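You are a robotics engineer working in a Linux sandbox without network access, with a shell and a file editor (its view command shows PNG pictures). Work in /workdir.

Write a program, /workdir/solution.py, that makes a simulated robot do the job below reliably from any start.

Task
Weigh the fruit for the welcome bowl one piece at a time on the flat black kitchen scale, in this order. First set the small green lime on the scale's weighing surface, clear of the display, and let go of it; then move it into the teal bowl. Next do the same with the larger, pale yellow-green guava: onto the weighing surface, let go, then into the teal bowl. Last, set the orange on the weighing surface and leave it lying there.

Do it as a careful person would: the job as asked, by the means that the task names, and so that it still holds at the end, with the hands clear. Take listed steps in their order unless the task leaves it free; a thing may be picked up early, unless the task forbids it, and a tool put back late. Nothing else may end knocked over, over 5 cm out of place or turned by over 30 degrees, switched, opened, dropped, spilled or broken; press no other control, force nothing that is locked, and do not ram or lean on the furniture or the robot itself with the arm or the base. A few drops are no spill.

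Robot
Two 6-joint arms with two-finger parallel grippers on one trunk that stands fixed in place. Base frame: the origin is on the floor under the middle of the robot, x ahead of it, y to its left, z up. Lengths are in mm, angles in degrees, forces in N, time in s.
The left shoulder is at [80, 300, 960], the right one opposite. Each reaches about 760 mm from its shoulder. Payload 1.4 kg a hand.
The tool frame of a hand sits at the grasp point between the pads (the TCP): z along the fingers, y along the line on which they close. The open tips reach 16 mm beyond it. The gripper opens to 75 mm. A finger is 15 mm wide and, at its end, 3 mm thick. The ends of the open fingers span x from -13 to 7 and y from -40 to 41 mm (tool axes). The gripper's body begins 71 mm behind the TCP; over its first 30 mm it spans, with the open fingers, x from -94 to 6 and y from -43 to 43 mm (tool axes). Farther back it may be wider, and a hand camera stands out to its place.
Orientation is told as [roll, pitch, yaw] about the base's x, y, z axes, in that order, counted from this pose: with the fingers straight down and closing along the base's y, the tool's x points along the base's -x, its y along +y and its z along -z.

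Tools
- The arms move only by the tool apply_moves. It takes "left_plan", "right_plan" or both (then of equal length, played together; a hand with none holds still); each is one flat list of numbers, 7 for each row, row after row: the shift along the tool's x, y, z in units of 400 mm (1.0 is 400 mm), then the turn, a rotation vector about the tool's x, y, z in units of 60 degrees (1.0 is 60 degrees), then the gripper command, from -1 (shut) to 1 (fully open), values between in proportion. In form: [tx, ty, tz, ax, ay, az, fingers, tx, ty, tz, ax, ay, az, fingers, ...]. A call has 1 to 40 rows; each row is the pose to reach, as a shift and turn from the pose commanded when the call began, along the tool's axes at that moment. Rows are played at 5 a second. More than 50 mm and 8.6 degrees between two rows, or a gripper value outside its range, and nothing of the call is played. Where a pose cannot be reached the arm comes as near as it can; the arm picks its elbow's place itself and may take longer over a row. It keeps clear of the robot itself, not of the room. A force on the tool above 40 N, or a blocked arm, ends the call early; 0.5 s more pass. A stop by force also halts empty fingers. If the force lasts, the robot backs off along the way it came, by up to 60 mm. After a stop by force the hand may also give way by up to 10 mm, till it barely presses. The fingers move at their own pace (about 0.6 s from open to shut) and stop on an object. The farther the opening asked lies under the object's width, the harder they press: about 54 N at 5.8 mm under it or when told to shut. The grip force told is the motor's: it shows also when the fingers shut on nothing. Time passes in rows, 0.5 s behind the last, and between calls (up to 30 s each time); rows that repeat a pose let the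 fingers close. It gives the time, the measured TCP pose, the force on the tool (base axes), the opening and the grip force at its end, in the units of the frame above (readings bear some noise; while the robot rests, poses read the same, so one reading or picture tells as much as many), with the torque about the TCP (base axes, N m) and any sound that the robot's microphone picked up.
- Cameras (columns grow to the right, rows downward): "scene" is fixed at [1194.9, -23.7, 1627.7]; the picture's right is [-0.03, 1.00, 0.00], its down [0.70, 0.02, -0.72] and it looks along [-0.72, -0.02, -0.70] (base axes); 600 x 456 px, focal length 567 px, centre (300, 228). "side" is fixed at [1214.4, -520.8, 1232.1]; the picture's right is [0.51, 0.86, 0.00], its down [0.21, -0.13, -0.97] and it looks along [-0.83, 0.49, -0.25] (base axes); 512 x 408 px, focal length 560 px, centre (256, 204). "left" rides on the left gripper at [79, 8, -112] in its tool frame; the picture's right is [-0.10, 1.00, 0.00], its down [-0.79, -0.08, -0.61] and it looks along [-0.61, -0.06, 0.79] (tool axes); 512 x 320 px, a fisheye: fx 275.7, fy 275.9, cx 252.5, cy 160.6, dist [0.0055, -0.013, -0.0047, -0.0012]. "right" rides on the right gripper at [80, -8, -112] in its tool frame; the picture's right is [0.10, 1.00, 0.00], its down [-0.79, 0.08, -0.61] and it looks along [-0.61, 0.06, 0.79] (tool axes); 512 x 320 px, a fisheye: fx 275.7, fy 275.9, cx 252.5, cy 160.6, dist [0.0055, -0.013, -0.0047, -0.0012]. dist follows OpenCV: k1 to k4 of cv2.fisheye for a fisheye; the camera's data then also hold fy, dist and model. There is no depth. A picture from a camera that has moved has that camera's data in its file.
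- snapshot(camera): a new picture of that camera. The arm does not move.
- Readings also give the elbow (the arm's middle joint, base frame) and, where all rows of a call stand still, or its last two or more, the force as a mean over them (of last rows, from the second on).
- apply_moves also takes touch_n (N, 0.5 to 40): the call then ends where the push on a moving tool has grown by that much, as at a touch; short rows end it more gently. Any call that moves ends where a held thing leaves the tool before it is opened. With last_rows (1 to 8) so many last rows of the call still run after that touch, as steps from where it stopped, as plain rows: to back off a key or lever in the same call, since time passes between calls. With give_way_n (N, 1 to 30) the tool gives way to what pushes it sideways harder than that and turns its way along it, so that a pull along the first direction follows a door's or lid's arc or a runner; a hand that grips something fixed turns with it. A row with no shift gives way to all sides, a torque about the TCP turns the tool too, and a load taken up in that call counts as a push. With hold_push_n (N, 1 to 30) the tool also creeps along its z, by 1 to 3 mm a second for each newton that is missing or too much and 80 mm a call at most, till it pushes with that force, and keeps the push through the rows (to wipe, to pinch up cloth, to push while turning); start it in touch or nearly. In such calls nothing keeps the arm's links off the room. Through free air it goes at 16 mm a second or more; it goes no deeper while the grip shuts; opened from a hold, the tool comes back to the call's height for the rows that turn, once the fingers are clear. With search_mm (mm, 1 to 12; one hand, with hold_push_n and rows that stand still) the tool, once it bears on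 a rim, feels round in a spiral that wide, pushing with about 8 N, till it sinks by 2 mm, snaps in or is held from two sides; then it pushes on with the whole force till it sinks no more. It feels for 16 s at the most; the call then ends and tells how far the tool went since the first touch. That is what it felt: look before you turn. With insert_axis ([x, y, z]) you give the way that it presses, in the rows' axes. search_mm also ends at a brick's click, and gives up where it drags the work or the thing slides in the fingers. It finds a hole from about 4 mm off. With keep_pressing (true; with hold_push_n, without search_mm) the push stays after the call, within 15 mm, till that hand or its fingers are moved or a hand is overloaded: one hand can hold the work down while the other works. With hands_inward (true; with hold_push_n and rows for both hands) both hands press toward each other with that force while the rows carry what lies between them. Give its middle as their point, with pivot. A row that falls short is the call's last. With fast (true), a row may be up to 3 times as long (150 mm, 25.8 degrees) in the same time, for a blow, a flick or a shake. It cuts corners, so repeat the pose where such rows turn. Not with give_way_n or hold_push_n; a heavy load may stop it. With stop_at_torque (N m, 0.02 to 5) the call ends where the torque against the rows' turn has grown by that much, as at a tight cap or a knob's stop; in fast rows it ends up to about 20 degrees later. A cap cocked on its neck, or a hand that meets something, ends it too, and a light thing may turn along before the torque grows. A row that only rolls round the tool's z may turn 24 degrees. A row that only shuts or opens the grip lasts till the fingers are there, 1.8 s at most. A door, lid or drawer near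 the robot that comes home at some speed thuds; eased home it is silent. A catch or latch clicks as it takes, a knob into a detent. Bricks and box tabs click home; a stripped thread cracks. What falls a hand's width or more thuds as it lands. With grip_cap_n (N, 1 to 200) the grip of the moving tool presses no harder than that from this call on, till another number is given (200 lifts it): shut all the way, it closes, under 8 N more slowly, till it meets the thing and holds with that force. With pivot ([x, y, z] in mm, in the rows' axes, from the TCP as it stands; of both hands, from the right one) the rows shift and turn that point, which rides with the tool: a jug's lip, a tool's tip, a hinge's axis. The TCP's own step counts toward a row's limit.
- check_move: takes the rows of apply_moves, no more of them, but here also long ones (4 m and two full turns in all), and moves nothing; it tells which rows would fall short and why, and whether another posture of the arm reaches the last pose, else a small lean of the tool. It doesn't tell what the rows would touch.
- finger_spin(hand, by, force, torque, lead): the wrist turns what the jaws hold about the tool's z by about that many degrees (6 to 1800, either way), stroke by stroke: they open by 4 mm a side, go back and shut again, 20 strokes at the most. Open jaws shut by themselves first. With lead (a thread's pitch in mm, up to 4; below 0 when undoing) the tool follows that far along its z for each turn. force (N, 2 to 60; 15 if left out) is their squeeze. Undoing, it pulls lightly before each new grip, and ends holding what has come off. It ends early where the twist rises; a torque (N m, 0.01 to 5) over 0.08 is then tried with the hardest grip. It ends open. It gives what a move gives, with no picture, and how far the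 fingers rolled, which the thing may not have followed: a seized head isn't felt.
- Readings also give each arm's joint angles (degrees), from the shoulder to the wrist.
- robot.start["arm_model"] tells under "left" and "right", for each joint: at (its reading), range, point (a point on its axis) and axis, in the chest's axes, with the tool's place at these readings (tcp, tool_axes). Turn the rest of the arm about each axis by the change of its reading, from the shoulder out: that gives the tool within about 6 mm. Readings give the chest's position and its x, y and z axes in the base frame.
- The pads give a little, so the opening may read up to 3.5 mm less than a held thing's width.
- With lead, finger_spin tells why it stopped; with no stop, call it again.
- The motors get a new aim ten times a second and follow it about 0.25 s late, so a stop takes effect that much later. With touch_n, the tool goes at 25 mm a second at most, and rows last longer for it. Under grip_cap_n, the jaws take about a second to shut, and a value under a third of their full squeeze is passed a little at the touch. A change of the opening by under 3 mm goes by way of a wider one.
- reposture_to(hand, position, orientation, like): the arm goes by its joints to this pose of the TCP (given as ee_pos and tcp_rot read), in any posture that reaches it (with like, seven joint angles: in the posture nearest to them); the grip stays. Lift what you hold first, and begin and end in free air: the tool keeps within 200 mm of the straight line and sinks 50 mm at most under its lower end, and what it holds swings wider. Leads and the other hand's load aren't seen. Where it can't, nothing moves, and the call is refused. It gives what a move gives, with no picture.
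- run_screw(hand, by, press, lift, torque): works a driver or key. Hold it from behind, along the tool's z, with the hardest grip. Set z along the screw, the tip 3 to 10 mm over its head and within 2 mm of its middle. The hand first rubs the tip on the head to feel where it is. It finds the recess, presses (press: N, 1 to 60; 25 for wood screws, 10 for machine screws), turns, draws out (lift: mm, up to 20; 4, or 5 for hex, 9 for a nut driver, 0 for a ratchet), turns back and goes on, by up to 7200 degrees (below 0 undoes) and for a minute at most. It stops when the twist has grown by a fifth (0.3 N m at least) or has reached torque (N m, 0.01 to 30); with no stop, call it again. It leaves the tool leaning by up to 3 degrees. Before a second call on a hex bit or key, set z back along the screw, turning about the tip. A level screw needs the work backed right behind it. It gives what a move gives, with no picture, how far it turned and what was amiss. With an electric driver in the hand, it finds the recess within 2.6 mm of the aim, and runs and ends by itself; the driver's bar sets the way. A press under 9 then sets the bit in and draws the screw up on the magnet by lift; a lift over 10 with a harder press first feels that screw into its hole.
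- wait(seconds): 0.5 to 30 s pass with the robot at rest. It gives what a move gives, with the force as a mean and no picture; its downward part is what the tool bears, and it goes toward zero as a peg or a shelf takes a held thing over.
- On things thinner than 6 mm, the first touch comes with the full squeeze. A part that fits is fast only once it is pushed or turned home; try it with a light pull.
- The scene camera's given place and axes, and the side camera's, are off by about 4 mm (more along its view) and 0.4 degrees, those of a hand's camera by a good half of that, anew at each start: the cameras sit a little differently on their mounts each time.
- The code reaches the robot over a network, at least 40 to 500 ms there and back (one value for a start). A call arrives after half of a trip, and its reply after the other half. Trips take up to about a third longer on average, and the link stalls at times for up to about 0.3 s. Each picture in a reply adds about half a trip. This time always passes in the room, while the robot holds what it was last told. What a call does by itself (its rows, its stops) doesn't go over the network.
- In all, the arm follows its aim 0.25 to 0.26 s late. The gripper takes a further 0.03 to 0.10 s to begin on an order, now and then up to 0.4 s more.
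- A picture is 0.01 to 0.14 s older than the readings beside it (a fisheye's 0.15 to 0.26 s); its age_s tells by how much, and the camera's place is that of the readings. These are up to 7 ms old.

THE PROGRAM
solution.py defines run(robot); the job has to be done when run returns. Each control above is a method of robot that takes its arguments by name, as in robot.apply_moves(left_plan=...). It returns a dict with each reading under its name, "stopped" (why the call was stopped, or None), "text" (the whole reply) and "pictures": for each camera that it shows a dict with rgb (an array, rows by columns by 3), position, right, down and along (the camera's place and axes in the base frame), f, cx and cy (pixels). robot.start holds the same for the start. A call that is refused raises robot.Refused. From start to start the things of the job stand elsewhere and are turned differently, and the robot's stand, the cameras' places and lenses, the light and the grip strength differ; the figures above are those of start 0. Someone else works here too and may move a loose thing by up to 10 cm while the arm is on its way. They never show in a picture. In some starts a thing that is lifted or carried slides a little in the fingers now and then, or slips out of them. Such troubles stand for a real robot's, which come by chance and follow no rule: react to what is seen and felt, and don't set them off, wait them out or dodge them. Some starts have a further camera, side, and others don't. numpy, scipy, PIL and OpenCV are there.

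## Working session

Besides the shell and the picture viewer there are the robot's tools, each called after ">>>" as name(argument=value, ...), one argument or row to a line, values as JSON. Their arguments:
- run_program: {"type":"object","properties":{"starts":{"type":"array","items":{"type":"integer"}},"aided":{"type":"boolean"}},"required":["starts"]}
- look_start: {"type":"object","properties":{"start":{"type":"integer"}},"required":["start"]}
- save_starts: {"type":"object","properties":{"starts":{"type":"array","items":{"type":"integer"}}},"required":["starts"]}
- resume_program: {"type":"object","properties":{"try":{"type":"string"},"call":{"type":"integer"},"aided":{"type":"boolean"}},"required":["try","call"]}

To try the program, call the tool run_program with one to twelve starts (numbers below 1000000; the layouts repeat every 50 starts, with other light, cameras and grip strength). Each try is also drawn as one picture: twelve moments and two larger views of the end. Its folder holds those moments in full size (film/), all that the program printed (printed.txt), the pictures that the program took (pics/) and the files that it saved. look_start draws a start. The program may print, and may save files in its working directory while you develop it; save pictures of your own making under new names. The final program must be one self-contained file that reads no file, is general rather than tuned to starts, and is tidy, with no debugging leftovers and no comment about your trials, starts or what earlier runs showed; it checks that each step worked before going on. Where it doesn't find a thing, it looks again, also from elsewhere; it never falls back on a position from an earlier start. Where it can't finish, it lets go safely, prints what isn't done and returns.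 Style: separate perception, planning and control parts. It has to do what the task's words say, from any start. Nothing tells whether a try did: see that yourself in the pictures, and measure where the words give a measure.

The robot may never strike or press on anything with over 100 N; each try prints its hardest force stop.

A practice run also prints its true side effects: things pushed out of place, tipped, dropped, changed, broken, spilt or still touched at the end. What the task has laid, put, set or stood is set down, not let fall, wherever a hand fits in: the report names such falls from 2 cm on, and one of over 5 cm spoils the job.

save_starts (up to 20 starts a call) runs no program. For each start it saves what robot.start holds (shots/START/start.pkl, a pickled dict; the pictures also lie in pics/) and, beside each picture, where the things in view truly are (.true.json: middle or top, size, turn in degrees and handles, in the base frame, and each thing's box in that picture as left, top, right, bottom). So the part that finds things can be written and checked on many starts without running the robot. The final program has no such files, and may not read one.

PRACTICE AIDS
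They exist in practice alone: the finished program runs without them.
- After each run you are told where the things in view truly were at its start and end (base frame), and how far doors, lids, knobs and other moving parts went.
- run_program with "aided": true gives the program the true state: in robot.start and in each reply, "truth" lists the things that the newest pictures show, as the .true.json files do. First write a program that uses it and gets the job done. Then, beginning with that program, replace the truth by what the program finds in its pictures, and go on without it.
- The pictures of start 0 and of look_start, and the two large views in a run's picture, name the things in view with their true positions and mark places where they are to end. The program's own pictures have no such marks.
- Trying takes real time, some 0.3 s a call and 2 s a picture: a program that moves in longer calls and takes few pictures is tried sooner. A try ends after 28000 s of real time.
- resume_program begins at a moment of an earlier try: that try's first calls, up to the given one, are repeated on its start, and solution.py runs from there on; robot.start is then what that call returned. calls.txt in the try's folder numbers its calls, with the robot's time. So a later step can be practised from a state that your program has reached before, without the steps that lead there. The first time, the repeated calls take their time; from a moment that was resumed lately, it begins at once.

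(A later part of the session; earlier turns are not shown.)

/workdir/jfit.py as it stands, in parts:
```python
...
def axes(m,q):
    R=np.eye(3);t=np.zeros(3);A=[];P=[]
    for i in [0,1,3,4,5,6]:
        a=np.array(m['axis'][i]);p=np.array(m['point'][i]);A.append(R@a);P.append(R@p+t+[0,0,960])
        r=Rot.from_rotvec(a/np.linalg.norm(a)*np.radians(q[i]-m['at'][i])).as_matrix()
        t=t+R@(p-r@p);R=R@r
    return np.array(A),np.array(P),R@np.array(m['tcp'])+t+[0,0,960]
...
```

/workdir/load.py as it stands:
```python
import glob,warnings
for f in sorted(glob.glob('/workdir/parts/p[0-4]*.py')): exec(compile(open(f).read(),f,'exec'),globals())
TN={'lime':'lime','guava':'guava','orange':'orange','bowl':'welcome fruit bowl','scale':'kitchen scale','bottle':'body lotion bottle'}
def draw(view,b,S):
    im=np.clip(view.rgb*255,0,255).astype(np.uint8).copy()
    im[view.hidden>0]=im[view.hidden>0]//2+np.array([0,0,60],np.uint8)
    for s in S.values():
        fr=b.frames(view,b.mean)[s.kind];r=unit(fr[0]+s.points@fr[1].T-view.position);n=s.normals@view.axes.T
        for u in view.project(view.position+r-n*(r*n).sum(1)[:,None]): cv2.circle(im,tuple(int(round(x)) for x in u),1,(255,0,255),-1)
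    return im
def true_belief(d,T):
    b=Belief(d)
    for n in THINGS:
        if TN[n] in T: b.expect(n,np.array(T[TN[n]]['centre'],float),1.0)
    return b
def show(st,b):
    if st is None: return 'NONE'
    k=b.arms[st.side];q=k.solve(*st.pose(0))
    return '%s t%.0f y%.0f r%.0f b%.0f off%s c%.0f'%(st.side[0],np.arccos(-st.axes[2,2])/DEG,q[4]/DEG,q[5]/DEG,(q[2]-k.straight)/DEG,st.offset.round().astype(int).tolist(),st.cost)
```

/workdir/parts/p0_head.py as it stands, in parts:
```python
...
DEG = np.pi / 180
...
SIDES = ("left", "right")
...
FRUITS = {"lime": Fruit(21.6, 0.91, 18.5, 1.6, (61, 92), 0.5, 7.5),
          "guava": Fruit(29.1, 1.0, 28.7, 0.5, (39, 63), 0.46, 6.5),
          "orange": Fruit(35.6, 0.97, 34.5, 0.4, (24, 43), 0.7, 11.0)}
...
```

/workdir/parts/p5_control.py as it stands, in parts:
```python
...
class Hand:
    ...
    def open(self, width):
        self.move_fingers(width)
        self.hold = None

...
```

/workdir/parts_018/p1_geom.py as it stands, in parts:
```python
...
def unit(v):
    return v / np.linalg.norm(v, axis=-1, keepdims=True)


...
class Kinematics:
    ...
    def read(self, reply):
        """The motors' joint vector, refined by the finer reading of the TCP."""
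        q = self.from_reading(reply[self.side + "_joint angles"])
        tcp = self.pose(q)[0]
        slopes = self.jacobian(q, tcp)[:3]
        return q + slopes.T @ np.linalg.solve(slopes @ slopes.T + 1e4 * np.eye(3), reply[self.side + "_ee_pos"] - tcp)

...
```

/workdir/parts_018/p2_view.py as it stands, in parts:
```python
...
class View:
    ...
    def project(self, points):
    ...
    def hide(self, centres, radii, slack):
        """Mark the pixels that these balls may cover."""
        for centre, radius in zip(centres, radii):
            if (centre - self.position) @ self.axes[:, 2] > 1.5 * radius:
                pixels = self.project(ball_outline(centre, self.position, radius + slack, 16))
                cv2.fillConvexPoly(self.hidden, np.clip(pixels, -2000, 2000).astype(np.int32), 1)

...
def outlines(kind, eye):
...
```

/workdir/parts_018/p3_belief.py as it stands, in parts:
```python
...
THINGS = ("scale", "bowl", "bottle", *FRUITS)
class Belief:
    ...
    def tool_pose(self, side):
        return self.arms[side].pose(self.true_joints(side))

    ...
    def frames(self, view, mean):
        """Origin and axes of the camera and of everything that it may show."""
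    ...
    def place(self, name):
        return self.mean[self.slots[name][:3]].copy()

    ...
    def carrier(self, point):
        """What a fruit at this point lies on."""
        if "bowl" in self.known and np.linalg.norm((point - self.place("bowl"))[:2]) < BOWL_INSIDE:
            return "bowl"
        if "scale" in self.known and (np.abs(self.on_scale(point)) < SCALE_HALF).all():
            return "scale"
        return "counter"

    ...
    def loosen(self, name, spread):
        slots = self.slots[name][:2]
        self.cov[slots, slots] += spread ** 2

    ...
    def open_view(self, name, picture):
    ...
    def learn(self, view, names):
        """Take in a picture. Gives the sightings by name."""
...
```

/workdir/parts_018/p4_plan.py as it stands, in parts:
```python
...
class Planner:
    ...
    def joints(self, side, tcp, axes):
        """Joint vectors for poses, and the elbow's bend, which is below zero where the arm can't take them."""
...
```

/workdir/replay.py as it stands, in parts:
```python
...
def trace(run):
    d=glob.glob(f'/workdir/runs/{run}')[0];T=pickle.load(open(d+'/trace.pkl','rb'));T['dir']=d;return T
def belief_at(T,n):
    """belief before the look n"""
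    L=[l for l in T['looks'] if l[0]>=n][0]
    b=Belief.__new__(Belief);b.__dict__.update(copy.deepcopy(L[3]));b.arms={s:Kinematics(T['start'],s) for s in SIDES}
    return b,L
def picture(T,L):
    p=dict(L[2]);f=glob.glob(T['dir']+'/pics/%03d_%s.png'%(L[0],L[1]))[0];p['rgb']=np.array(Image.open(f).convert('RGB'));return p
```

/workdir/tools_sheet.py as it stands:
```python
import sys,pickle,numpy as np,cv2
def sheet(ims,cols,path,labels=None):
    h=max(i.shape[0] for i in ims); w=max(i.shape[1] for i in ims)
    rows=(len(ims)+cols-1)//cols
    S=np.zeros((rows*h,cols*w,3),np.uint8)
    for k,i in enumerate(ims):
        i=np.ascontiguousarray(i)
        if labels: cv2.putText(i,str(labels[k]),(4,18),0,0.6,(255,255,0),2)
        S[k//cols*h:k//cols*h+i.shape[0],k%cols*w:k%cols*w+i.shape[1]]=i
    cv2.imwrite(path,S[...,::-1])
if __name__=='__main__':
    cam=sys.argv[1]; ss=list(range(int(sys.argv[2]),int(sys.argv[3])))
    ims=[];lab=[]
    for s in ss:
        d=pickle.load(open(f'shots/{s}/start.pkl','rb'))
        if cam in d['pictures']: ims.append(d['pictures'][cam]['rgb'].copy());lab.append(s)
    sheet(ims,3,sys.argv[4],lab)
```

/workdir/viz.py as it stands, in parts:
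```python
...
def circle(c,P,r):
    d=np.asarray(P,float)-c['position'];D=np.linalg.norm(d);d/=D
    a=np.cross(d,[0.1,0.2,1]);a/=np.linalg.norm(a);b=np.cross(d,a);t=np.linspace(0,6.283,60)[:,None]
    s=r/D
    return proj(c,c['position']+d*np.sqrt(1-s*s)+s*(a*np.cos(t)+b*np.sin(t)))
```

View /workdir/view/a.png

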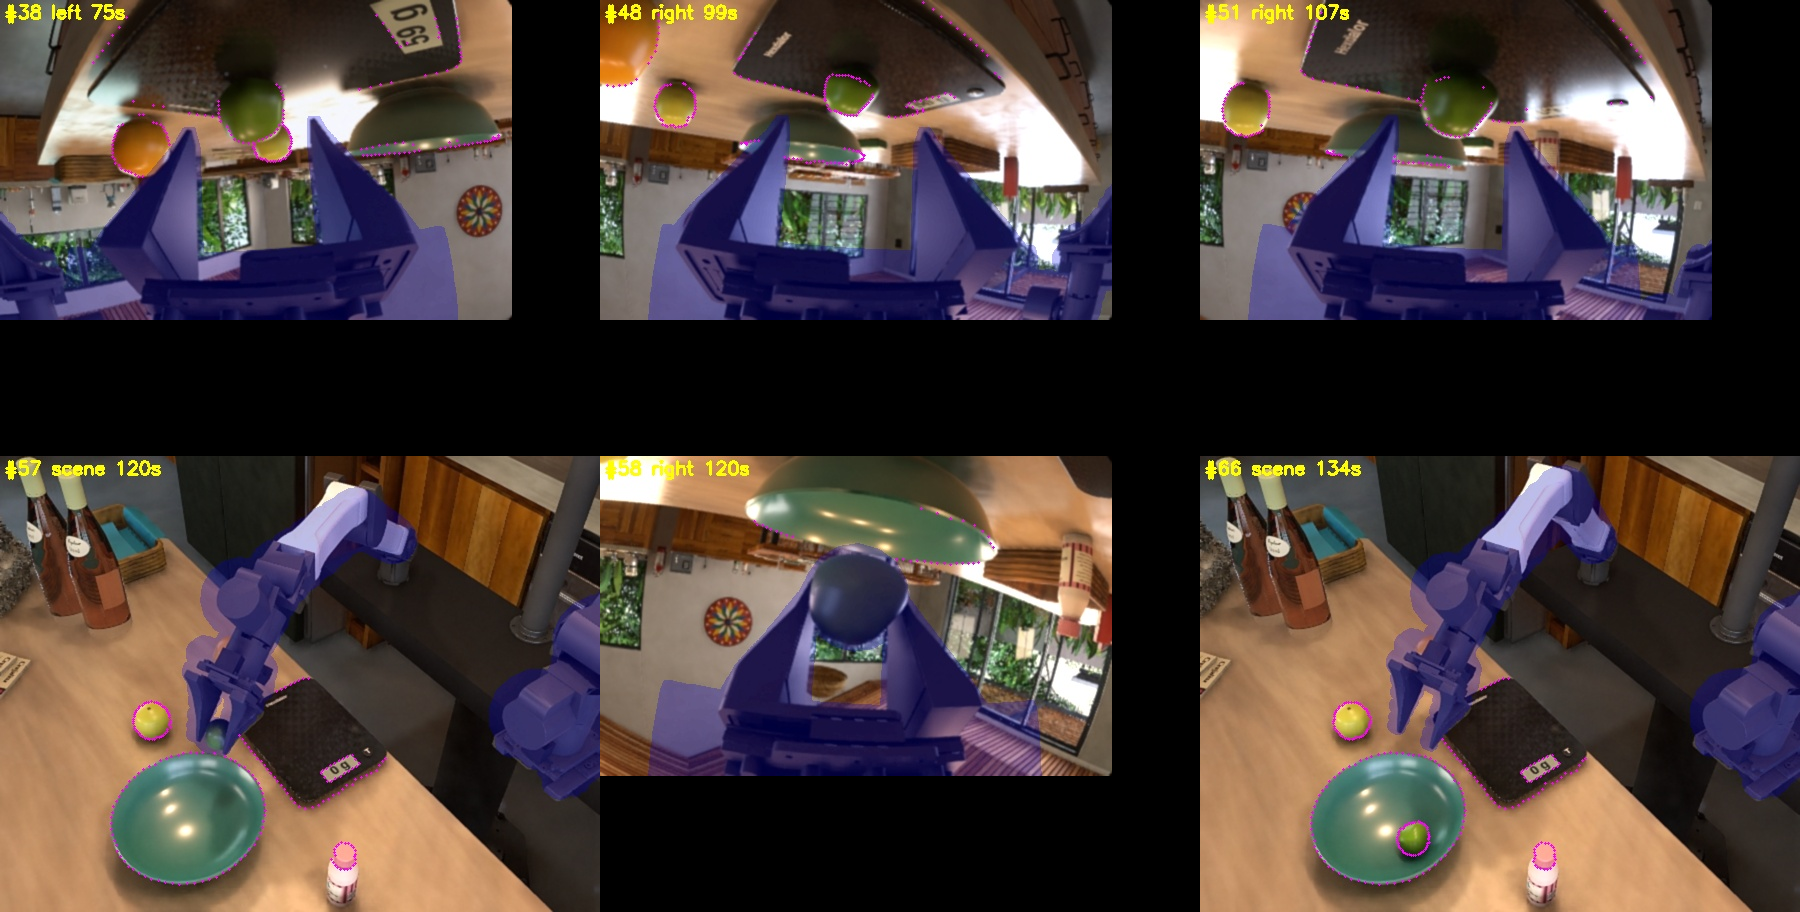

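```bash
cd /workdir && cat replay.py; cat parts/p2_view.py
```

```text
from load import *
import pickle,copy
from PIL import Image
np.set_printoptions(suppress=True,precision=1,linewidth=200)
def trace(run):
    d=glob.glob(f'/workdir/runs/{run}')[0];T=pickle.load(open(d+'/trace.pkl','rb'));T['dir']=d;return T
def belief_at(T,n):
    """belief before the look n"""
    L=[l for l in T['looks'] if l[0]>=n][0]
    b=Belief.__new__(Belief);b.__dict__.update(copy.deepcopy(L[3]));b.arms={s:Kinematics(T['start'],s) for s in SIDES}
    return b,L
def picture(T,L):
    p=dict(L[2]);f=glob.glob(T['dir']+'/pics/%03d_%s.png'%(L[0],L[1]))[0];p['rgb']=np.array(Image.open(f).convert('RGB'));return p
# ======================================================================================
# Perception: pictures and outlines
# ======================================================================================

class View:
    """A picture with its lens, the camera's pose and how much each pixel is like each thing."""

    COUNTER_COLOUR = np.array([0.72, 0.536, 0.374])

    def __init__(self, name, picture):
        self.name = name
        self.raw = picture["rgb"].astype(np.float32) / 255
        self.size = np.array(self.raw.shape[1::-1])
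        self.f = float(picture["f"])
        self.focal = np.array([self.f, picture.get("fy", self.f)])
        self.centre = np.array([picture["cx"], picture["cy"]]) - 0.5
        self.dist = picture["dist"] if picture.get("model") == "fisheye" else None
        self.position = np.array(picture["position"], float)
        self.axes = Rotation.from_matrix(np.array([picture[k] for k in ("right", "down", "along")]).T).as_matrix()
        self.given = self.position, self.axes
        self.hidden = np.zeros(self.raw.shape[:2], np.uint8)
        self.screens = {}    # places of things that may stand before others

    def stretch(self, angle):
        return 1 + sum(k * angle ** (2 * i + 2) for i, k in enumerate(self.dist))

    def project(self, points):
        local = (points - self.position) @ self.axes
        if self.dist is None:
            flat = local[..., :2] / np.maximum(local[..., 2:], 1e-6)
        else:
            across = np.linalg.norm(local[..., :2], axis=-1, keepdims=True) + 1e-9
            angle = np.arctan2(across, local[..., 2:])
            flat = local[..., :2] / across * angle * self.stretch(np.minimum(angle, 1.3))
        return self.centre + self.focal * flat

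    def rays(self, pixels):
        flat = (np.asarray(pixels, float) - self.centre) / self.focal
        bent = np.linalg.norm(flat, axis=-1, keepdims=True) + 1e-9
        angle = np.arctan(bent)
        for _ in range(0 if self.dist is None else 8):
            angle = bent / self.stretch(angle)
        return np.concatenate([flat / bent * np.sin(angle), np.cos(angle)], -1) @ self.axes.T

    def sample(self, image, pixels):
        return map_coordinates(image, np.moveaxis(pixels, -1, 0)[::-1], order=1, mode="nearest")

    def shows(self, pixels):
        inside = ((pixels > 2) & (pixels < self.size - 3)).all(-1)
        return inside & (self.sample(self.hidden, pixels) == 0)

    def screened(self, points, kind):
        """Which points of a thing lie behind other things."""
        toward = self.position - points
        distance = np.linalg.norm(toward, axis=-1, keepdims=True)
        lines = points + np.minimum(np.arange(14, 300, 3.0)[:, None, None], distance - 30) / distance * toward
        behind = np.full(len(points), False)
        for name, place in self.screens.items():
            if name != kind:
                behind |= distance_to(name, lines - place).min(0) < 2
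        return behind

    def hide(self, centres, radii, slack):
        """Mark the pixels that these balls may cover."""
        for centre, radius in zip(centres, radii):
            if (centre - self.position) @ self.axes[:, 2] > 1.5 * radius:
                pixels = self.project(ball_outline(centre, self.position, radius + slack, 16))
                cv2.fillConvexPoly(self.hidden, np.clip(pixels, -2000, 2000).astype(np.int32), 1)

    def balance(self, gains):
        """Even out colour cast and exposure by the counter, and grade the pixels. Gives the gains."""
        grid = np.array([[x, y, COUNTER_Z] for x in range(420, 900, 12) for y in range(-450, 450, 12)])
        pixels = self.project(grid)
        pixels = pixels[self.shows(pixels) & (unit(grid - self.position)[:, 2] < -0.35)].astype(int)
        wood = self.raw[pixels[:, 1], pixels[:, 0]]
        red, green, blue = (wood * gains).T
        wood = wood[(red > 1.1 * green) & (green > 0.2) & (blue > 0.42 * green)]
        if len(wood) > 60:
            unclipped = wood[wood[:, 0] <= max(0.98, np.percentile(wood[:, 0], 10))]
            gains = self.COUNTER_COLOUR / (np.median(unclipped / unclipped[:, 1:2], 0) * np.median(wood[:, 1]))
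        self.rgb = self.raw * np.float32(gains)
        if gains[0] < 0.85 * gains[1]:
            clipped = self.raw[..., 0] > 0.97
            self.rgb[..., 0] = np.maximum(self.rgb[..., 0], clipped * self.rgb[..., 1] / 0.76)
        self.rgb = cv2.GaussianBlur(self.rgb, (0, 0), 0.7)
        hue, sat, val = cv2.split(cv2.cvtColor(self.rgb, cv2.COLOR_RGB2HSV))
        hue = (hue + 60) % 360 - 60
        lit = ramp(val, 0.1, 0.18)
        dark = ramp(val, 0.48, 0.3) * ramp(sat, 0.75, 0.62)
        self.like = {
            "orange": ramp(sat, 0.56, 0.72) * ramp(hue, 18, 24) * ramp(hue, 48, 43) * ramp(val, 0.2, 0.35),
            "guava": ramp(sat, 0.3, 0.45) * ramp(hue, 33, 41) * ramp(hue, 70, 64) * ramp(val, 0.2, 0.3),
            "lime": ramp(sat, 0.35, 0.52) * ramp(hue, 42, 58) * ramp(hue, 105, 92) * lit,
            "bowl": ramp(sat, 0.06, 0.14) * ramp(sat, 0.62, 0.5) * ramp(hue, 45, 80) * ramp(hue, 200, 185) * lit,
            "scale": dark * ramp(hue, 75, 55),
            "display": ramp(val, 0.28, 0.48),
            "bottle": ramp(hue, 21, 13) * ramp(hue, -30, -20) * ramp(sat, 0.15, 0.28) * ramp(sat, 0.76, 0.66)
            * ramp(val, 0.35, 0.48),
            "fingers": np.maximum(ramp(val, 0.5, 0.3), ramp(sat, 0.4, 0.25) * ramp(val, 0.85, 0.7)),
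        }
        self.hue, self.sat, self.val = hue, sat, val
        rays = self.rays(np.stack(np.meshgrid(*(np.arange(1, n, 4) for n in self.size)), -1))
        ahead = self.position[0] + rays[..., 0] * (COUNTER_Z - self.position[2]) / np.minimum(rays[..., 2], -0.01)
        self.before_counter = cv2.resize(np.float32(ahead < COUNTER_FRONT + 10), tuple(self.size)) > 0.5
        return gains


def ball_outline(centre, eye, radius, count):
    """Points where lines from the eye touch a ball, counter-clockwise as the eye sees them."""
    distance = np.linalg.norm(eye - centre)
    to_eye = (eye - centre) / distance
    a = unit(np.cross([0.1, 0.2, 1.0], to_eye))
    angle = np.linspace(0, 2 * np.pi, count, endpoint=False)[:, None]
    lift = min(radius / distance, 0.95)
    circle = a * np.cos(angle) + np.cross(to_eye, a) * np.sin(angle)
    return centre + radius * (lift * to_eye + np.sqrt(1 - lift ** 2) * circle)


def along_polygon(corners, count):
    closed = np.vstack([corners, corners[:1]])
    run = np.r_[0, np.cumsum(np.linalg.norm(np.diff(closed, axis=0), axis=1))]
    steps = (np.arange(count) + 0.5) / count * run[-1]
    return np.stack([np.interp(steps, run, column) for column in closed.T], -1)


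def rounded_box(half, corner, count):
    arcs = [(half - corner) * signs + corner * np.array([np.cos(a), np.sin(a)])
            for k, signs in enumerate([(1, 1), (-1, 1), (-1, -1), (1, -1)])
            for a in (k + np.linspace(0, 1, 6)) * np.pi / 2]
    return along_polygon(np.array(arcs), count)


@dataclass
class Outline:
    """Edge points of a thing in its own frame, with the thing on their left as the eye sees them."""
    like: str
    points: np.ndarray
    tangents: np.ndarray
    tolerance: np.ndarray    # how far each may be from the true edge


def loop(like, points, tolerance):
    return Outline(like, points, np.roll(points, -1, 0) - np.roll(points, 1, 0), np.zeros(len(points)) + tolerance)


# Stretches of an open finger's outline as the hand's camera sees it, in the tool frame.
FINGER_EDGES = np.array([[[7.7, 40.3, 8.8], [8.5, 43.6, -13.2]], [[8.8, 45.4, -19.2], [11.3, 56.3, -52.2]],
                         [[-8.5, 37.15, 9.8], [-26.5, 37.55, -12.2]], [[-28.5, 37.7, -14.2], [-38.5, 38, -28.2]]])


def outlines(kind, eye):
    if kind in FRUITS:
        fruit = FRUITS[kind]
        squash = np.array([1, 1, fruit.squash])
        points = ball_outline(np.zeros(3), eye / squash, fruit.radius, 48) * squash
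        level = points[:, 2] / fruit.radius
        glare_or_shade = 1.5 * ramp(level, 0.25, 0.6) + 2.5 * ramp(level, -0.6, -0.9)
        return [loop(kind, points, np.hypot(fruit.roundness, glare_or_shade))]
    if kind == "bottle":
        return [loop(kind, ball_outline(UP * CAP_HEIGHT, eye, CAP_RADIUS, 24), 2.0)]
    if kind == "bowl":
        angle = np.linspace(0, 2 * np.pi, 72, endpoint=False)
        rim = np.c_[BOWL_RIM.mean() * np.cos(angle), BOWL_RIM.mean() * np.sin(angle), np.full(72, BOWL_HEIGHT - 0.5)]
        far = ((rim - eye) * rim)[:, :2].sum(1) > 0
        return [loop(kind, rim, np.where(far, 1.8, 9.0))]
    if kind == "scale":
        top = loop(kind, np.c_[rounded_box(SCALE_HALF - 0.5, 16, 80), np.full(80, SCALE_HEIGHT)], 0.7)
        near = ((eye - top.points) * np.cross(top.tangents, UP)).sum(1) > 0
        top.points[near, 2], top.tolerance[near] = SCALE_HEIGHT / 3, 4.0
        display = np.c_[rounded_box(DISPLAY_HALF, 0.5, 20) + DISPLAY_CENTRE, np.full(20, SCALE_HEIGHT)]
        return [top, loop("display", display, 1.5)]
    steps = np.linspace(0, 1, 8)[:, None, None]
    points = (FINGER_EDGES[:, 0] * (1 - steps) + FINGER_EDGES[:, 1] * steps).reshape(-1, 3)
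    tangents = np.tile((FINGER_EDGES[:, 1] - FINGER_EDGES[:, 0]) * [[1], [1], [-1], [-1]], (8, 1)) * -1
    return [Outline(kind, np.vstack([points, points * [1, -1, 1]]), np.vstack([tangents, tangents * [-1, 1, -1]]),
                    np.full(2 * len(points), 0.3))]


@dataclass
class Sighting:
    """A thing as one picture shows it: planes through the camera that touch its outline."""
    kind: str
    origin: np.ndarray       # where the outline alone puts it
    axes: np.ndarray
    points: np.ndarray       # in the thing's frame
    normals: np.ndarray      # in the camera's frame
    sigma: np.ndarray
    support: float           # share of the whole outline that was found
    agreement: float         # share of its visible part that was found


def find_edges(view, outline, origin, axes, reach):
    """Search across an outline for where the thing's colour ends."""
    to_points = origin + outline.points @ axes.T - view.position
    rays = unit(to_points)
    normals = unit(np.cross(rays, outline.tangents @ axes.T))
    steps = np.arange(-2 * reach - 6, 2 * reach + 7) / 2
    pixels = view.project(view.position + rays[:, None] + normals[:, None] * steps[:, None] / view.f)
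    like = view.sample(view.like[outline.like], pixels)
    drop = (like[:, :-12] + like[:, 3:-9] - like[:, 9:-3] - like[:, 12:]) / 2
    colour = np.stack([view.sample(view.rgb[..., k], pixels) for k in range(3)], -1)
    contrast = np.linalg.norm(colour[:, 7:-5] - colour[:, 5:-7], axis=-1)
    score = np.maximum(drop, 0) * contrast / (1 + (steps[6:-6] / reach) ** 2)
    rows, best = np.arange(len(rays)), score[:, 1:-1].argmax(1) + 1
    before, peak, after = (contrast[rows, best + k] for k in (-1, 0, 1))
    fine = np.clip((after - before) / np.maximum(2 * (2 * peak - before - after), 1e-4), -1.5, 1.5)
    offset = (steps[6:-6][best] + fine / 2) / view.f
    visible, found = np.full(len(rays), True), (drop[rows, best] > 0.3) & (peak > 0.012)
    if outline.like != "fingers":
        visible = view.shows(pixels[:, len(steps) // 2]) & ~view.screened(view.position + to_points, outline.like)
        found &= visible & view.shows(pixels[rows, best + 6])
    sigma = np.hypot(0.5 / view.f, outline.tolerance / np.linalg.norm(to_points, axis=1))
    return outline.points, unit(normals - offset[:, None] * rays), sigma, visible, found


def fit_outline(view, kind, origin, axes, reach, height_slack):
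    """Slide a thing's outline onto its edges in the picture, from a rough pose. None if they aren't there."""
    tilt = 0.04 if kind in ("scale", "bowl") else 1e-4
    stiffness = 1 / np.array([60, 60, height_slack, tilt, tilt, 0.2 if kind == "scale" else 1e-4]) ** 2
    moved = np.zeros(6)
    for span in (reach, reach, (reach + 3) // 2, 4, 3):
        parts = [find_edges(view, outline, origin, axes, span)
                 for outline in outlines(kind, (view.position - origin) @ axes)]
        points, normals, sigma, visible, found = (np.concatenate(column) for column in zip(*parts))
        if found.sum() < 8:
            return None
        arms = points @ axes.T
        distance = np.linalg.norm(origin + arms - view.position, axis=1)
        miss = (normals * (origin + arms - view.position)).sum(1) / distance
        slopes = np.c_[normals, np.cross(arms, normals)] / distance[:, None]
        step = np.zeros(6)
        for scale in np.geomspace(span, 1.5, 5):
            left = (miss + slopes @ step) / sigma
            weights = found / sigma ** 2 / (1 + (left / scale) ** 2) ** 2
            step = -np.linalg.solve(slopes.T * weights @ slopes + np.diag(stiffness),
                                    slopes.T * weights @ miss + stiffness * moved)
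        moved += step
        origin, axes = origin + step[:3], spin(step[3:]) @ axes
    good = found & (np.abs(miss + slopes @ step) < 2.2 * sigma)
    if good.sum() < 8:
        return None
    return Sighting(kind, origin, axes, points[good], normals[good] @ view.axes, sigma[good], good.mean(),
                    good.sum() / visible.sum())


def colour_blobs(view, kind):
    """Direction and angular radius of the largest patches of a thing's colour."""
    mask = ((view.like[kind] > 0.5) & (view.hidden == 0) & ~view.before_counter).astype(np.uint8)
    mask = cv2.morphologyEx(mask, cv2.MORPH_OPEN, np.ones((3, 3), np.uint8))
    contours = cv2.findContours(mask, cv2.RETR_EXTERNAL, cv2.CHAIN_APPROX_NONE)[0]
    contours = [c for c in sorted(contours, key=cv2.contourArea, reverse=True)[:25] if cv2.contourArea(c) > 15]
    for contour in contours:
        patch = cv2.drawContours(np.zeros_like(mask), [contour], 0, 1, -1)
        _, depth, _, deepest = cv2.minMaxLoc(cv2.distanceTransform(patch, cv2.DIST_L2, 5))
        hull = cv2.convexHull(contour)
        shapes = [along_polygon(hull[:, 0].astype(float), 32)]
        if cv2.contourArea(hull) > 4.2 * depth ** 2:
            shapes.append(deepest + rounded_box(np.full(2, depth), depth, 32))
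        for rays in map(view.rays, shapes):
            middle = unit(rays.mean(0))
            yield middle, np.percentile(np.arccos(np.clip(rays @ middle, -1, 1)), 70) + 0.5 / view.f


def search_flat(view, kind):
    """Rough places and headings of the scale or the bowl, from a top view of the plane of its top."""
    cell = 5.0
    x, y = np.meshgrid(np.arange(WORK_X[0] - 20, WORK_X[1], cell), np.arange(*WORK_Y, cell), indexing="ij")
    height = COUNTER_Z + (SCALE_HEIGHT if kind == "scale" else BOWL_HEIGHT)
    if view.position[2] < height + 25:
        return []
    pixels = view.project(np.stack([x, y, np.full_like(x, height)], -1))
    top = np.float32((2 * view.sample(view.like[kind], pixels) - 1) * (view.shows(pixels) & (x > COUNTER_FRONT)))
    offsets = np.stack(np.meshgrid(*[np.arange(-32, 33) * cell] * 2, indexing="ij"), -1)
    found = []
    for heading in np.arange(0, 360, 10) * DEG if kind == "scale" else [0.0]:
        local = offsets @ turn(2, heading)[:2, :2]
        if kind == "scale":
            outside = (np.abs(local) - SCALE_HALF).max(-1)
            display = (np.abs(local - DISPLAY_CENTRE) <= DISPLAY_HALF).all(-1)
        else:
            outside, display = np.linalg.norm(local, axis=-1) - BOWL_RIM.mean(), False
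        kernel = np.float32(np.where(display, -3.0, (outside < 0) - 1.0 * ((outside > 0) & (outside < 25))))
        score = cv2.filter2D(top, -1, kernel / np.abs(kernel).sum(), borderType=cv2.BORDER_CONSTANT)
        at = np.unravel_index(score.argmax(), score.shape)
        found.append((score[at], np.array([x[at], y[at], COUNTER_Z]), heading))
    return [(place, heading) for score, place, heading in sorted(found, key=lambda c: -c[0])[:3] if score > 0.25]
```

```bash
cd /workdir && cat load.py; cat > chain.py <<'E'
"""replay all looks of runs with the present perception; report fruit errors at the last looks before grasps"""
import os;os.environ['OMP_NUM_THREADS']='1';os.environ['OPENBLAS_NUM_THREADS']='1'
from replay import *
import sys,multiprocessing as mp
cv2.setNumThreads(1)
def chain(run,verbose=False,upto=10**9,hook=None):
    T=trace(run);b,_=belief_at(T,0);rows=[]
    moves=T['moves']
    for i,L in enumerate(T['looks']):
        if L[0]>upto: break
        B=L[3]
        for s in SIDES:
            q=B['joints'][s];kept=np.exp(-np.abs(q-b.joints[s]).max()/(10*DEG));play=b.slots[s][9:]
            b.mean[play]*=kept;b.cov[play,:]*=kept;b.cov[:,play]*=kept;b.cov[play,play]+=(1-kept**2)*b.JOINT_PLAY**2
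            b.joints[s]=q;b.openings[s]=B['openings'][s]
        for n in FRUITS:
            sl=b.slots[n]
            if n in B['known'] and not B['cov'][sl[0],:sl[0]].any():
                b.mean[sl]=B['mean'][sl];b.cov[sl,:]=0;b.cov[:,sl]=0;b.cov[sl,sl]=B['cov'][sl,sl];b.known.add(n)
            elif n in B['known'] and B['cov'][sl[0],sl[0]]>62 and B['cov'][sl[1],sl[1]]>62: b.loosen(n,8.0)
            elif n not in B['known'] and i>8: b.known.discard(n)
        try: pic=picture(T,L)
        except IndexError:
            pic=dict(L[2]);pic['rgb']=np.array(Image.open(glob.glob(T['dir']+'/pics/000_%s.png'%L[1])[0]).convert('RGB'))
        v=b.open_view(L[1],pic);names=list(THINGS)
        for s,h in L[4].items():
            if h:
                names.remove(h['name']);tcp,ax=b.tool_pose(s);v.hide([tcp+ax@h['offset']],[FRUITS[h['name']].radius],slack=5)
        before={n:b.place(n) for n in FRUITS}
        if hook: hook(L,b,v,names)
        S=b.learn(v,names)
        nxt=T['looks'][i+1] if i+1<len(T['looks']) else None
        for n in FRUITS:
            if n in names and n in b.known and n in L[5] and L[0]>13:
                e=b.place(n)-L[5][n]['centre']
                grasp=bool(nxt and any(h and h['name']==n for h in nxt[4].values()))
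                near=L[1] in SIDES and np.linalg.norm(b.tool_pose(L[1])[0]-b.place(n))<125
                ref=b.place('scale')-L[5]['kitchen scale']['centre'] if 'kitchen scale' in L[5] else np.zeros(3)
                ref[2]=0
                rows.append((run,L[0],L[1],n,n in S,e-ref,grasp,near,b.carrier(np.array(L[5][n]['centre'])),np.linalg.norm(b.place(n)-before[n]),S[n].support if n in S else 0))
                if verbose and (near or n in S): print(*rows[-1][1:])
    return rows
if __name__=='__main__':
    runs=[d[5:] for p in sys.argv[2:] for d in sorted(glob.glob('runs/'+p+'*'))]
    with mp.Pool(2) as P: R=sum(P.map(chain,runs,1),[])
    pickle.dump(R,open(sys.argv[1]+'.pkl','wb'))
    for n in FRUITS:
        e=np.array([np.linalg.norm(r[5]) for r in R if r[3]==n and r[6]])
        a=np.array([np.linalg.norm(r[5]) for r in R if r[3]==n and r[4] and r[8]!='bowl'])
        print(n,'grasp n',len(e),'rms %.1f'%np.sqrt((e**2).mean()),'top',np.sort(e)[-5:],'| all seen',len(a),'>6: %d >10: %d'%((a>6).sum(),(a>10).sum()),'| near unseen',sum(1 for r in R if r[3]==n and r[7] and not r[4] and r[8]!='bowl'))
    for r in R:
        if r[8]!='bowl' and (r[6] and np.linalg.norm(r[5])>5 or r[4] and np.linalg.norm(r[5])>9): print(r[0],*r[1:9],'%.0f %.2f'%r[9:])
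E
time python3 chain.py base 018 013
```

```text
import glob,warnings
for f in sorted(glob.glob('/workdir/parts/p[0-4]*.py')): exec(compile(open(f).read(),f,'exec'),globals())
TN={'lime':'lime','guava':'guava','orange':'orange','bowl':'welcome fruit bowl','scale':'kitchen scale','bottle':'body lotion bottle'}
def draw(view,b,S):
    im=np.clip(view.rgb*255,0,255).astype(np.uint8).copy()
    im[view.hidden>0]=im[view.hidden>0]//2+np.array([0,0,60],np.uint8)
    for s in S.values():
        fr=b.frames(view,b.mean)[s.kind];r=unit(fr[0]+s.points@fr[1].T-view.position);n=s.normals@view.axes.T
        for u in view.project(view.position+r-n*(r*n).sum(1)[:,None]): cv2.circle(im,tuple(int(round(x)) for x in u),1,(255,0,255),-1)
    return im
def true_belief(d,T):
    b=Belief(d)
    for n in THINGS:
        if TN[n] in T: b.expect(n,np.array(T[TN[n]]['centre'],float),1.0)
    return b
def show(st,b):
    if st is None: return 'NONE'
    k=b.arms[st.side];q=k.solve(*st.pose(0))
    return '%s t%.0f y%.0f r%.0f b%.0f off%s c%.0f'%(st.side[0],np.arccos(-st.axes[2,2])/DEG,q[4]/DEG,q[5]/DEG,(q[2]-k.straight)/DEG,st.offset.round().astype(int).tolist(),st.cost)
lime grasp n 24 rms 5.0 top [7.9 8.7 9.5 9.7 9.8] | all seen 13 >6: 0 >10: 0 | near unseen 79
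guava grasp n 24 rms 8.3 top [ 9.2 11.8 14.3 15.  22.5] | all seen 91 >6: 4 >10: 2 | near unseen 145
orange grasp n 15 rms 50.7 top [  2.9   4.2  10.2  16.6 195. ] | all seen 126 >6: 12 >10: 12 | near unseen 64
018_start1007 122 scene guava True [51.9 10.6  0.7] False False counter 61 1.00
018_start1007 140 right guava False [-22.4  -1.2   0.7] True True counter 0 0.00
018_start1007 165 left guava False [7.8 4.1 0.7] True True scale 0 0.00
018_start150 38 left lime False [-8.2  2.8  0.5] True True scale 0 0.00
018_start150 96 left guava False [-12.4   7.   -0.3] True True scale 0 0.00
018_start2005 50 left lime False [-4.2  8.5  0.5] True True scale 0 0.00
018_start2005 89 right guava True [-6.3  3.7 -0.4] True True scale 5 0.77
018_start301 39 left lime False [-3.4  4.4  0.5] True True scale 0 0.00
018_start301 119 scene orange True [  12.  -153.7  -17.5] False False scale 163 0.90
018_start301 120 side orange True [  12.1 -152.7  -17.2] False False scale 1 0.69
018_start3013 43 right lime False [7.6 2.3 0.5] True True scale 0 0.00
018_start3013 84 right guava False [11.2 -3.4 -0.3] True True scale 0 0.00
018_start3013 120 right orange True [142.6  30.7 -17.5] False False scale 146 0.54
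018_start3013 122 right orange True [145.1  31.9 -17.5] False False scale 3 0.54
018_start500032 58 right guava False [-0.8  5.   0.4] True True counter 0 0.00
018_start500032 81 left guava False [ 1.5  5.6 -0.3] True True scale 0 0.00
018_start5028 40 right lime False [-5.2  8.2  0.5] True True scale 0 0.00
018_start5028 82 right guava False [ 3.6  8.4 -0.3] True True scale 0 0.00
018_start60009 51 right lime False [-9.7 -1.5  0.5] True True scale 0 0.00
018_start60009 115 right guava False [-8.3 -1.5  1.7] True True counter 0 0.00
018_start60009 138 left guava False [-5.9  1.   1.7] True True scale 0 0.00
018_start60009 159 right orange False [-10.2  -0.4   0.5] True True counter 0 0.00
018_start7022 74 right orange True [  8.4 -14.8   0.4] False True counter 13 0.60
018_start7022 136 right guava False [-8.3 -3.2  0.7] True True counter 0 0.00
018_start7022 177 right orange False [  8.2 -14.4   0.4] True True counter 0 0.00
018_start8027 74 right orange True [33.6 10.   0.8] False True counter 29 0.58
018_start8027 108 scene guava True [37.2 -2.7  1.7] False False counter 28 1.00
018_start8027 124 right guava False [ 5.3 -1.2  1.7] True True counter 0 0.00
018_start8027 130 scene orange True [173.4  88.9   0.5] False False counter 158 1.00
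018_start8027 140 scene orange True [173.5  88.9   0.5] False False counter 0 1.00
018_start8027 149 scene orange True [173.6  88.9   0.5] False False counter 0 1.00
018_start8027 154 right guava False [13.6 -6.2  1.7] True True scale 0 0.00
018_start8027 160 scene orange True [173.6  89.    0.5] False False counter 0 0.42
018_start8027 168 scene orange True [173.5  89.    0.5] False False counter 0 0.48
018_start8027 169 side orange True [173.4  89.2   0.7] False False counter 0 0.83
018_start8027 175 right orange False [173.4  89.2   0.7] True False counter 0 0.00
018_start900034 51 right lime False [-5.1 -2.6  0.5] True True scale 0 0.00
real	4m36.850s
user	8m34.221s
sys	0m2.545s
```

```bash
cd /workdir && ls runs/018_start150/pics | head -30; ls runs/018_start150/pics | wc -l; ls runs/018_start150/v*.jpg | wc -l; ls runs/013_start524/pics | head; ls runs | cut -c1-3 | sort | uniq -c
```

```text
000_left.json
000_left.png
000_right.json
000_right.png
000_scene.json
000_scene.png
000_side.json
000_side.png
007_right.json
007_right.png
010_right.json
010_right.png
014_left.json
014_left.png
017_left.json
017_left.png
018_scene.json
018_scene.png
021_left.json
021_left.png
023_left.json
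023_left.png
031_scene.json
031_scene.png
032_left.json
032_left.png
039_left.json
039_left.png
042_left.json
042_left.png
98
46
000_left.json
000_left.png
000_right.json
000_right.png
000_scene.json
000_scene.png
000_side.json
000_side.png
005_right.json
005_right.png
      1 003
      1 004
      1 005
      6 006
      2 007
      2 008
      1 009
      4 010
      8 011
     12 012
     12 013
      1 014
      1 015
      1 016
      1 017
     12 018
      1 019
      1 020
      1 021
```

```bash
cd /workdir && python3 - <<'E'
s=open('replay.py').read()
a=s.index('def picture')
s=s[:a]+'''def picture(T,L):
    p=dict(L[2])
    if L[0]==0: f=T['dir']+'/pics/000_%s.png'%L[1]
    else:
        k=[l[0] for l in T['looks'] if l[0]>0].index(L[0])
        f=[f for f in sorted(glob.glob(T['dir']+'/pics/*.png')) if '/000_' not in f][k];assert L[1] in f.split('/')[-1]
    p['rgb']=np.array(Image.open(f).convert('RGB'));return p
'''
open('replay.py','w').write(s)
s=open('chain.py').read()
a=s.index("        try: pic=");b=s.index("        v=b.open_view")
s=s[:a]+"        pic=picture(T,L)\n"+s[b:]
open('chain.py','w').write(s)
E
python3 - <<'E'
import sys;sys.path.insert(0,'/workdir')
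from replay import *
for d in sorted(glob.glob('runs/01[0-3]*')):
    try: T=trace(d[5:]);print(d[5:],len(T['looks']),sum(bool(l[5]) for l in T['looks']),len(glob.glob(d+'/pics/*.png'))-2,end='; ')
    except Exception as e: print(d,e)
E
time python3 chain.py base 018
```

```text
runs/010_start0 [Errno 2] No such file or directory: '/workdir/runs/010_start0/trace.pkl'
runs/010_start2 [Errno 2] No such file or directory: '/workdir/runs/010_start2/trace.pkl'
runs/010_start5 [Errno 2] No such file or directory: '/workdir/runs/010_start5/trace.pkl'
runs/010_start6 [Errno 2] No such file or directory: '/workdir/runs/010_start6/trace.pkl'
011_start2 44 42 44; 011_start22 57 55 57; 011_start27 62 60 62; 011_start3 42 40 42; 011_start4 45 43 45; 011_start5 42 40 42; 011_start7 70 68 70; 011_start9 52 50 52; 012_start10 56 54 56; 012_start11 45 43 45; 012_start12 42 40 42; 012_start13 42 40 42; 012_start14 41 39 41; 012_start15 45 43 45; 012_start16 42 40 42; 012_start17 44 42 44; 012_start18 41 39 41; 012_start19 43 41 43; 012_start20 42 40 42; 012_start8 44 42 44; 013_start10029 42 0 42; 013_start1025 44 0 44; 013_start123431 60 0 60; 013_start173 43 0 43; 013_start2076 45 0 45; 013_start40080 43 0 43; 013_start500032 75 0 75; 013_start5028 30 0 30; 013_start524 49 0 49; 013_start71 47 0 47; 013_start777783 46 0 46; 013_start900034 43 0 43; lime grasp n 24 rms 5.2 top [ 2.   2.5  9.6 10.  20.4] | all seen 106 >6: 7 >10: 6 | near unseen 0
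guava grasp n 24 rms 1.6 top [2.  2.6 2.6 3.5 3.7] | all seen 329 >6: 9 >10: 1 | near unseen 0
orange grasp n 15 rms 1.7 top [2.  2.1 2.2 2.2 2.3] | all seen 302 >6: 1 >10: 1 | near unseen 5
018_start3013 19 left lime True [  3.  -20.2   0.9] True True counter 0 0.62
018_start3013 19 left guava True [  2.6 -18.8   0.5] False False counter 0 0.94
018_start3013 19 left orange True [  3.3 -18.6   0.7] False False counter 0 0.69
018_start60009 39 left lime True [ 14.8 -14.4  -0.7] False True scale 22 0.83
018_start60009 47 right lime True [12.8  2.9  0. ] False True scale 16 0.83
018_start60009 49 right lime True [10.8  1.4 -0. ] False True scale 2 0.94
018_start60009 51 right lime True [9.4 1.7 0.3] True True scale 2 0.65
018_start900034 48 right lime True [11.   2.5 -0.4] False True scale 15 0.94
018_start900034 51 right lime True [9.5 3.2 0.6] True True scale 2 0.69
real	3m41.027s
user	6m51.995s
sys	0m1.680s
```

```bash
cd /workdir && cat > crop.py <<'E'
from chain import *
from tools_sheet import sheet
ims=[]
def go(run,ns,name):
    def hook(L,b,v,names):
        if L[0] in ns:
            bb=copy.deepcopy(b);vv=copy.deepcopy(v);exp=v.project(b.place(name));tr=v.project(np.array(L[5][TN[name]]['centre'],float)+(b.place('bowl')-L[5][TN['bowl']]['centre'])*[1,1,0])
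            S=bb.learn(vv,names);Z=5;c=exp.round().astype(int);h=50 if name!='scale' else 160;Z=5 if h==50 else 1.5625
            M=np.array([[Z,0,-Z*(c[0]-h)],[0,Z,-Z*(c[1]-h)]],float)
            for img in (np.clip(v.rgb**0.7*255,0,255).astype(np.uint8),np.uint8(np.dstack([v.like[name]]*3)*255)):
                im=cv2.warpAffine(img,M,(500,500))
                P=lambda u:tuple((M@[*u,1]).round().astype(int).tolist())
                fr=b.frames(v,b.mean)[name]
                for u in v.project(fr[0]+outlines(name,(v.position-fr[0])@fr[1])[0].points@fr[1].T): cv2.circle(im,P(u),2,(0,128,255),-1)
                if name in S:
                    s=S[name];fr=bb.frames(vv,bb.mean)[name];r=unit(fr[0]+s.points@fr[1].T-vv.position);n=s.normals@vv.axes.T
                    for u in vv.project(vv.position+r-n*(r*n).sum(1)[:,None]): cv2.circle(im,P(u),3,(255,0,255),-1)
                cv2.putText(im,f'{run[4:]} #{L[0]}',(4,18),0,.6,(255,255,0),2);ims.append(im)
    chain(run,upto=max(ns),hook=hook)
if __name__=='__main__':
    for a in sys.argv[2:]:
        run,ns=a.split(':');go(run,[int(n) for n in ns.split(',')],sys.argv[1])
    sheet(ims,4,'view/a.png')
E
python3 crop.py lime 018_start60009:39,47,49,51 018_start900034:48,51
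```

```text
(no output)
```

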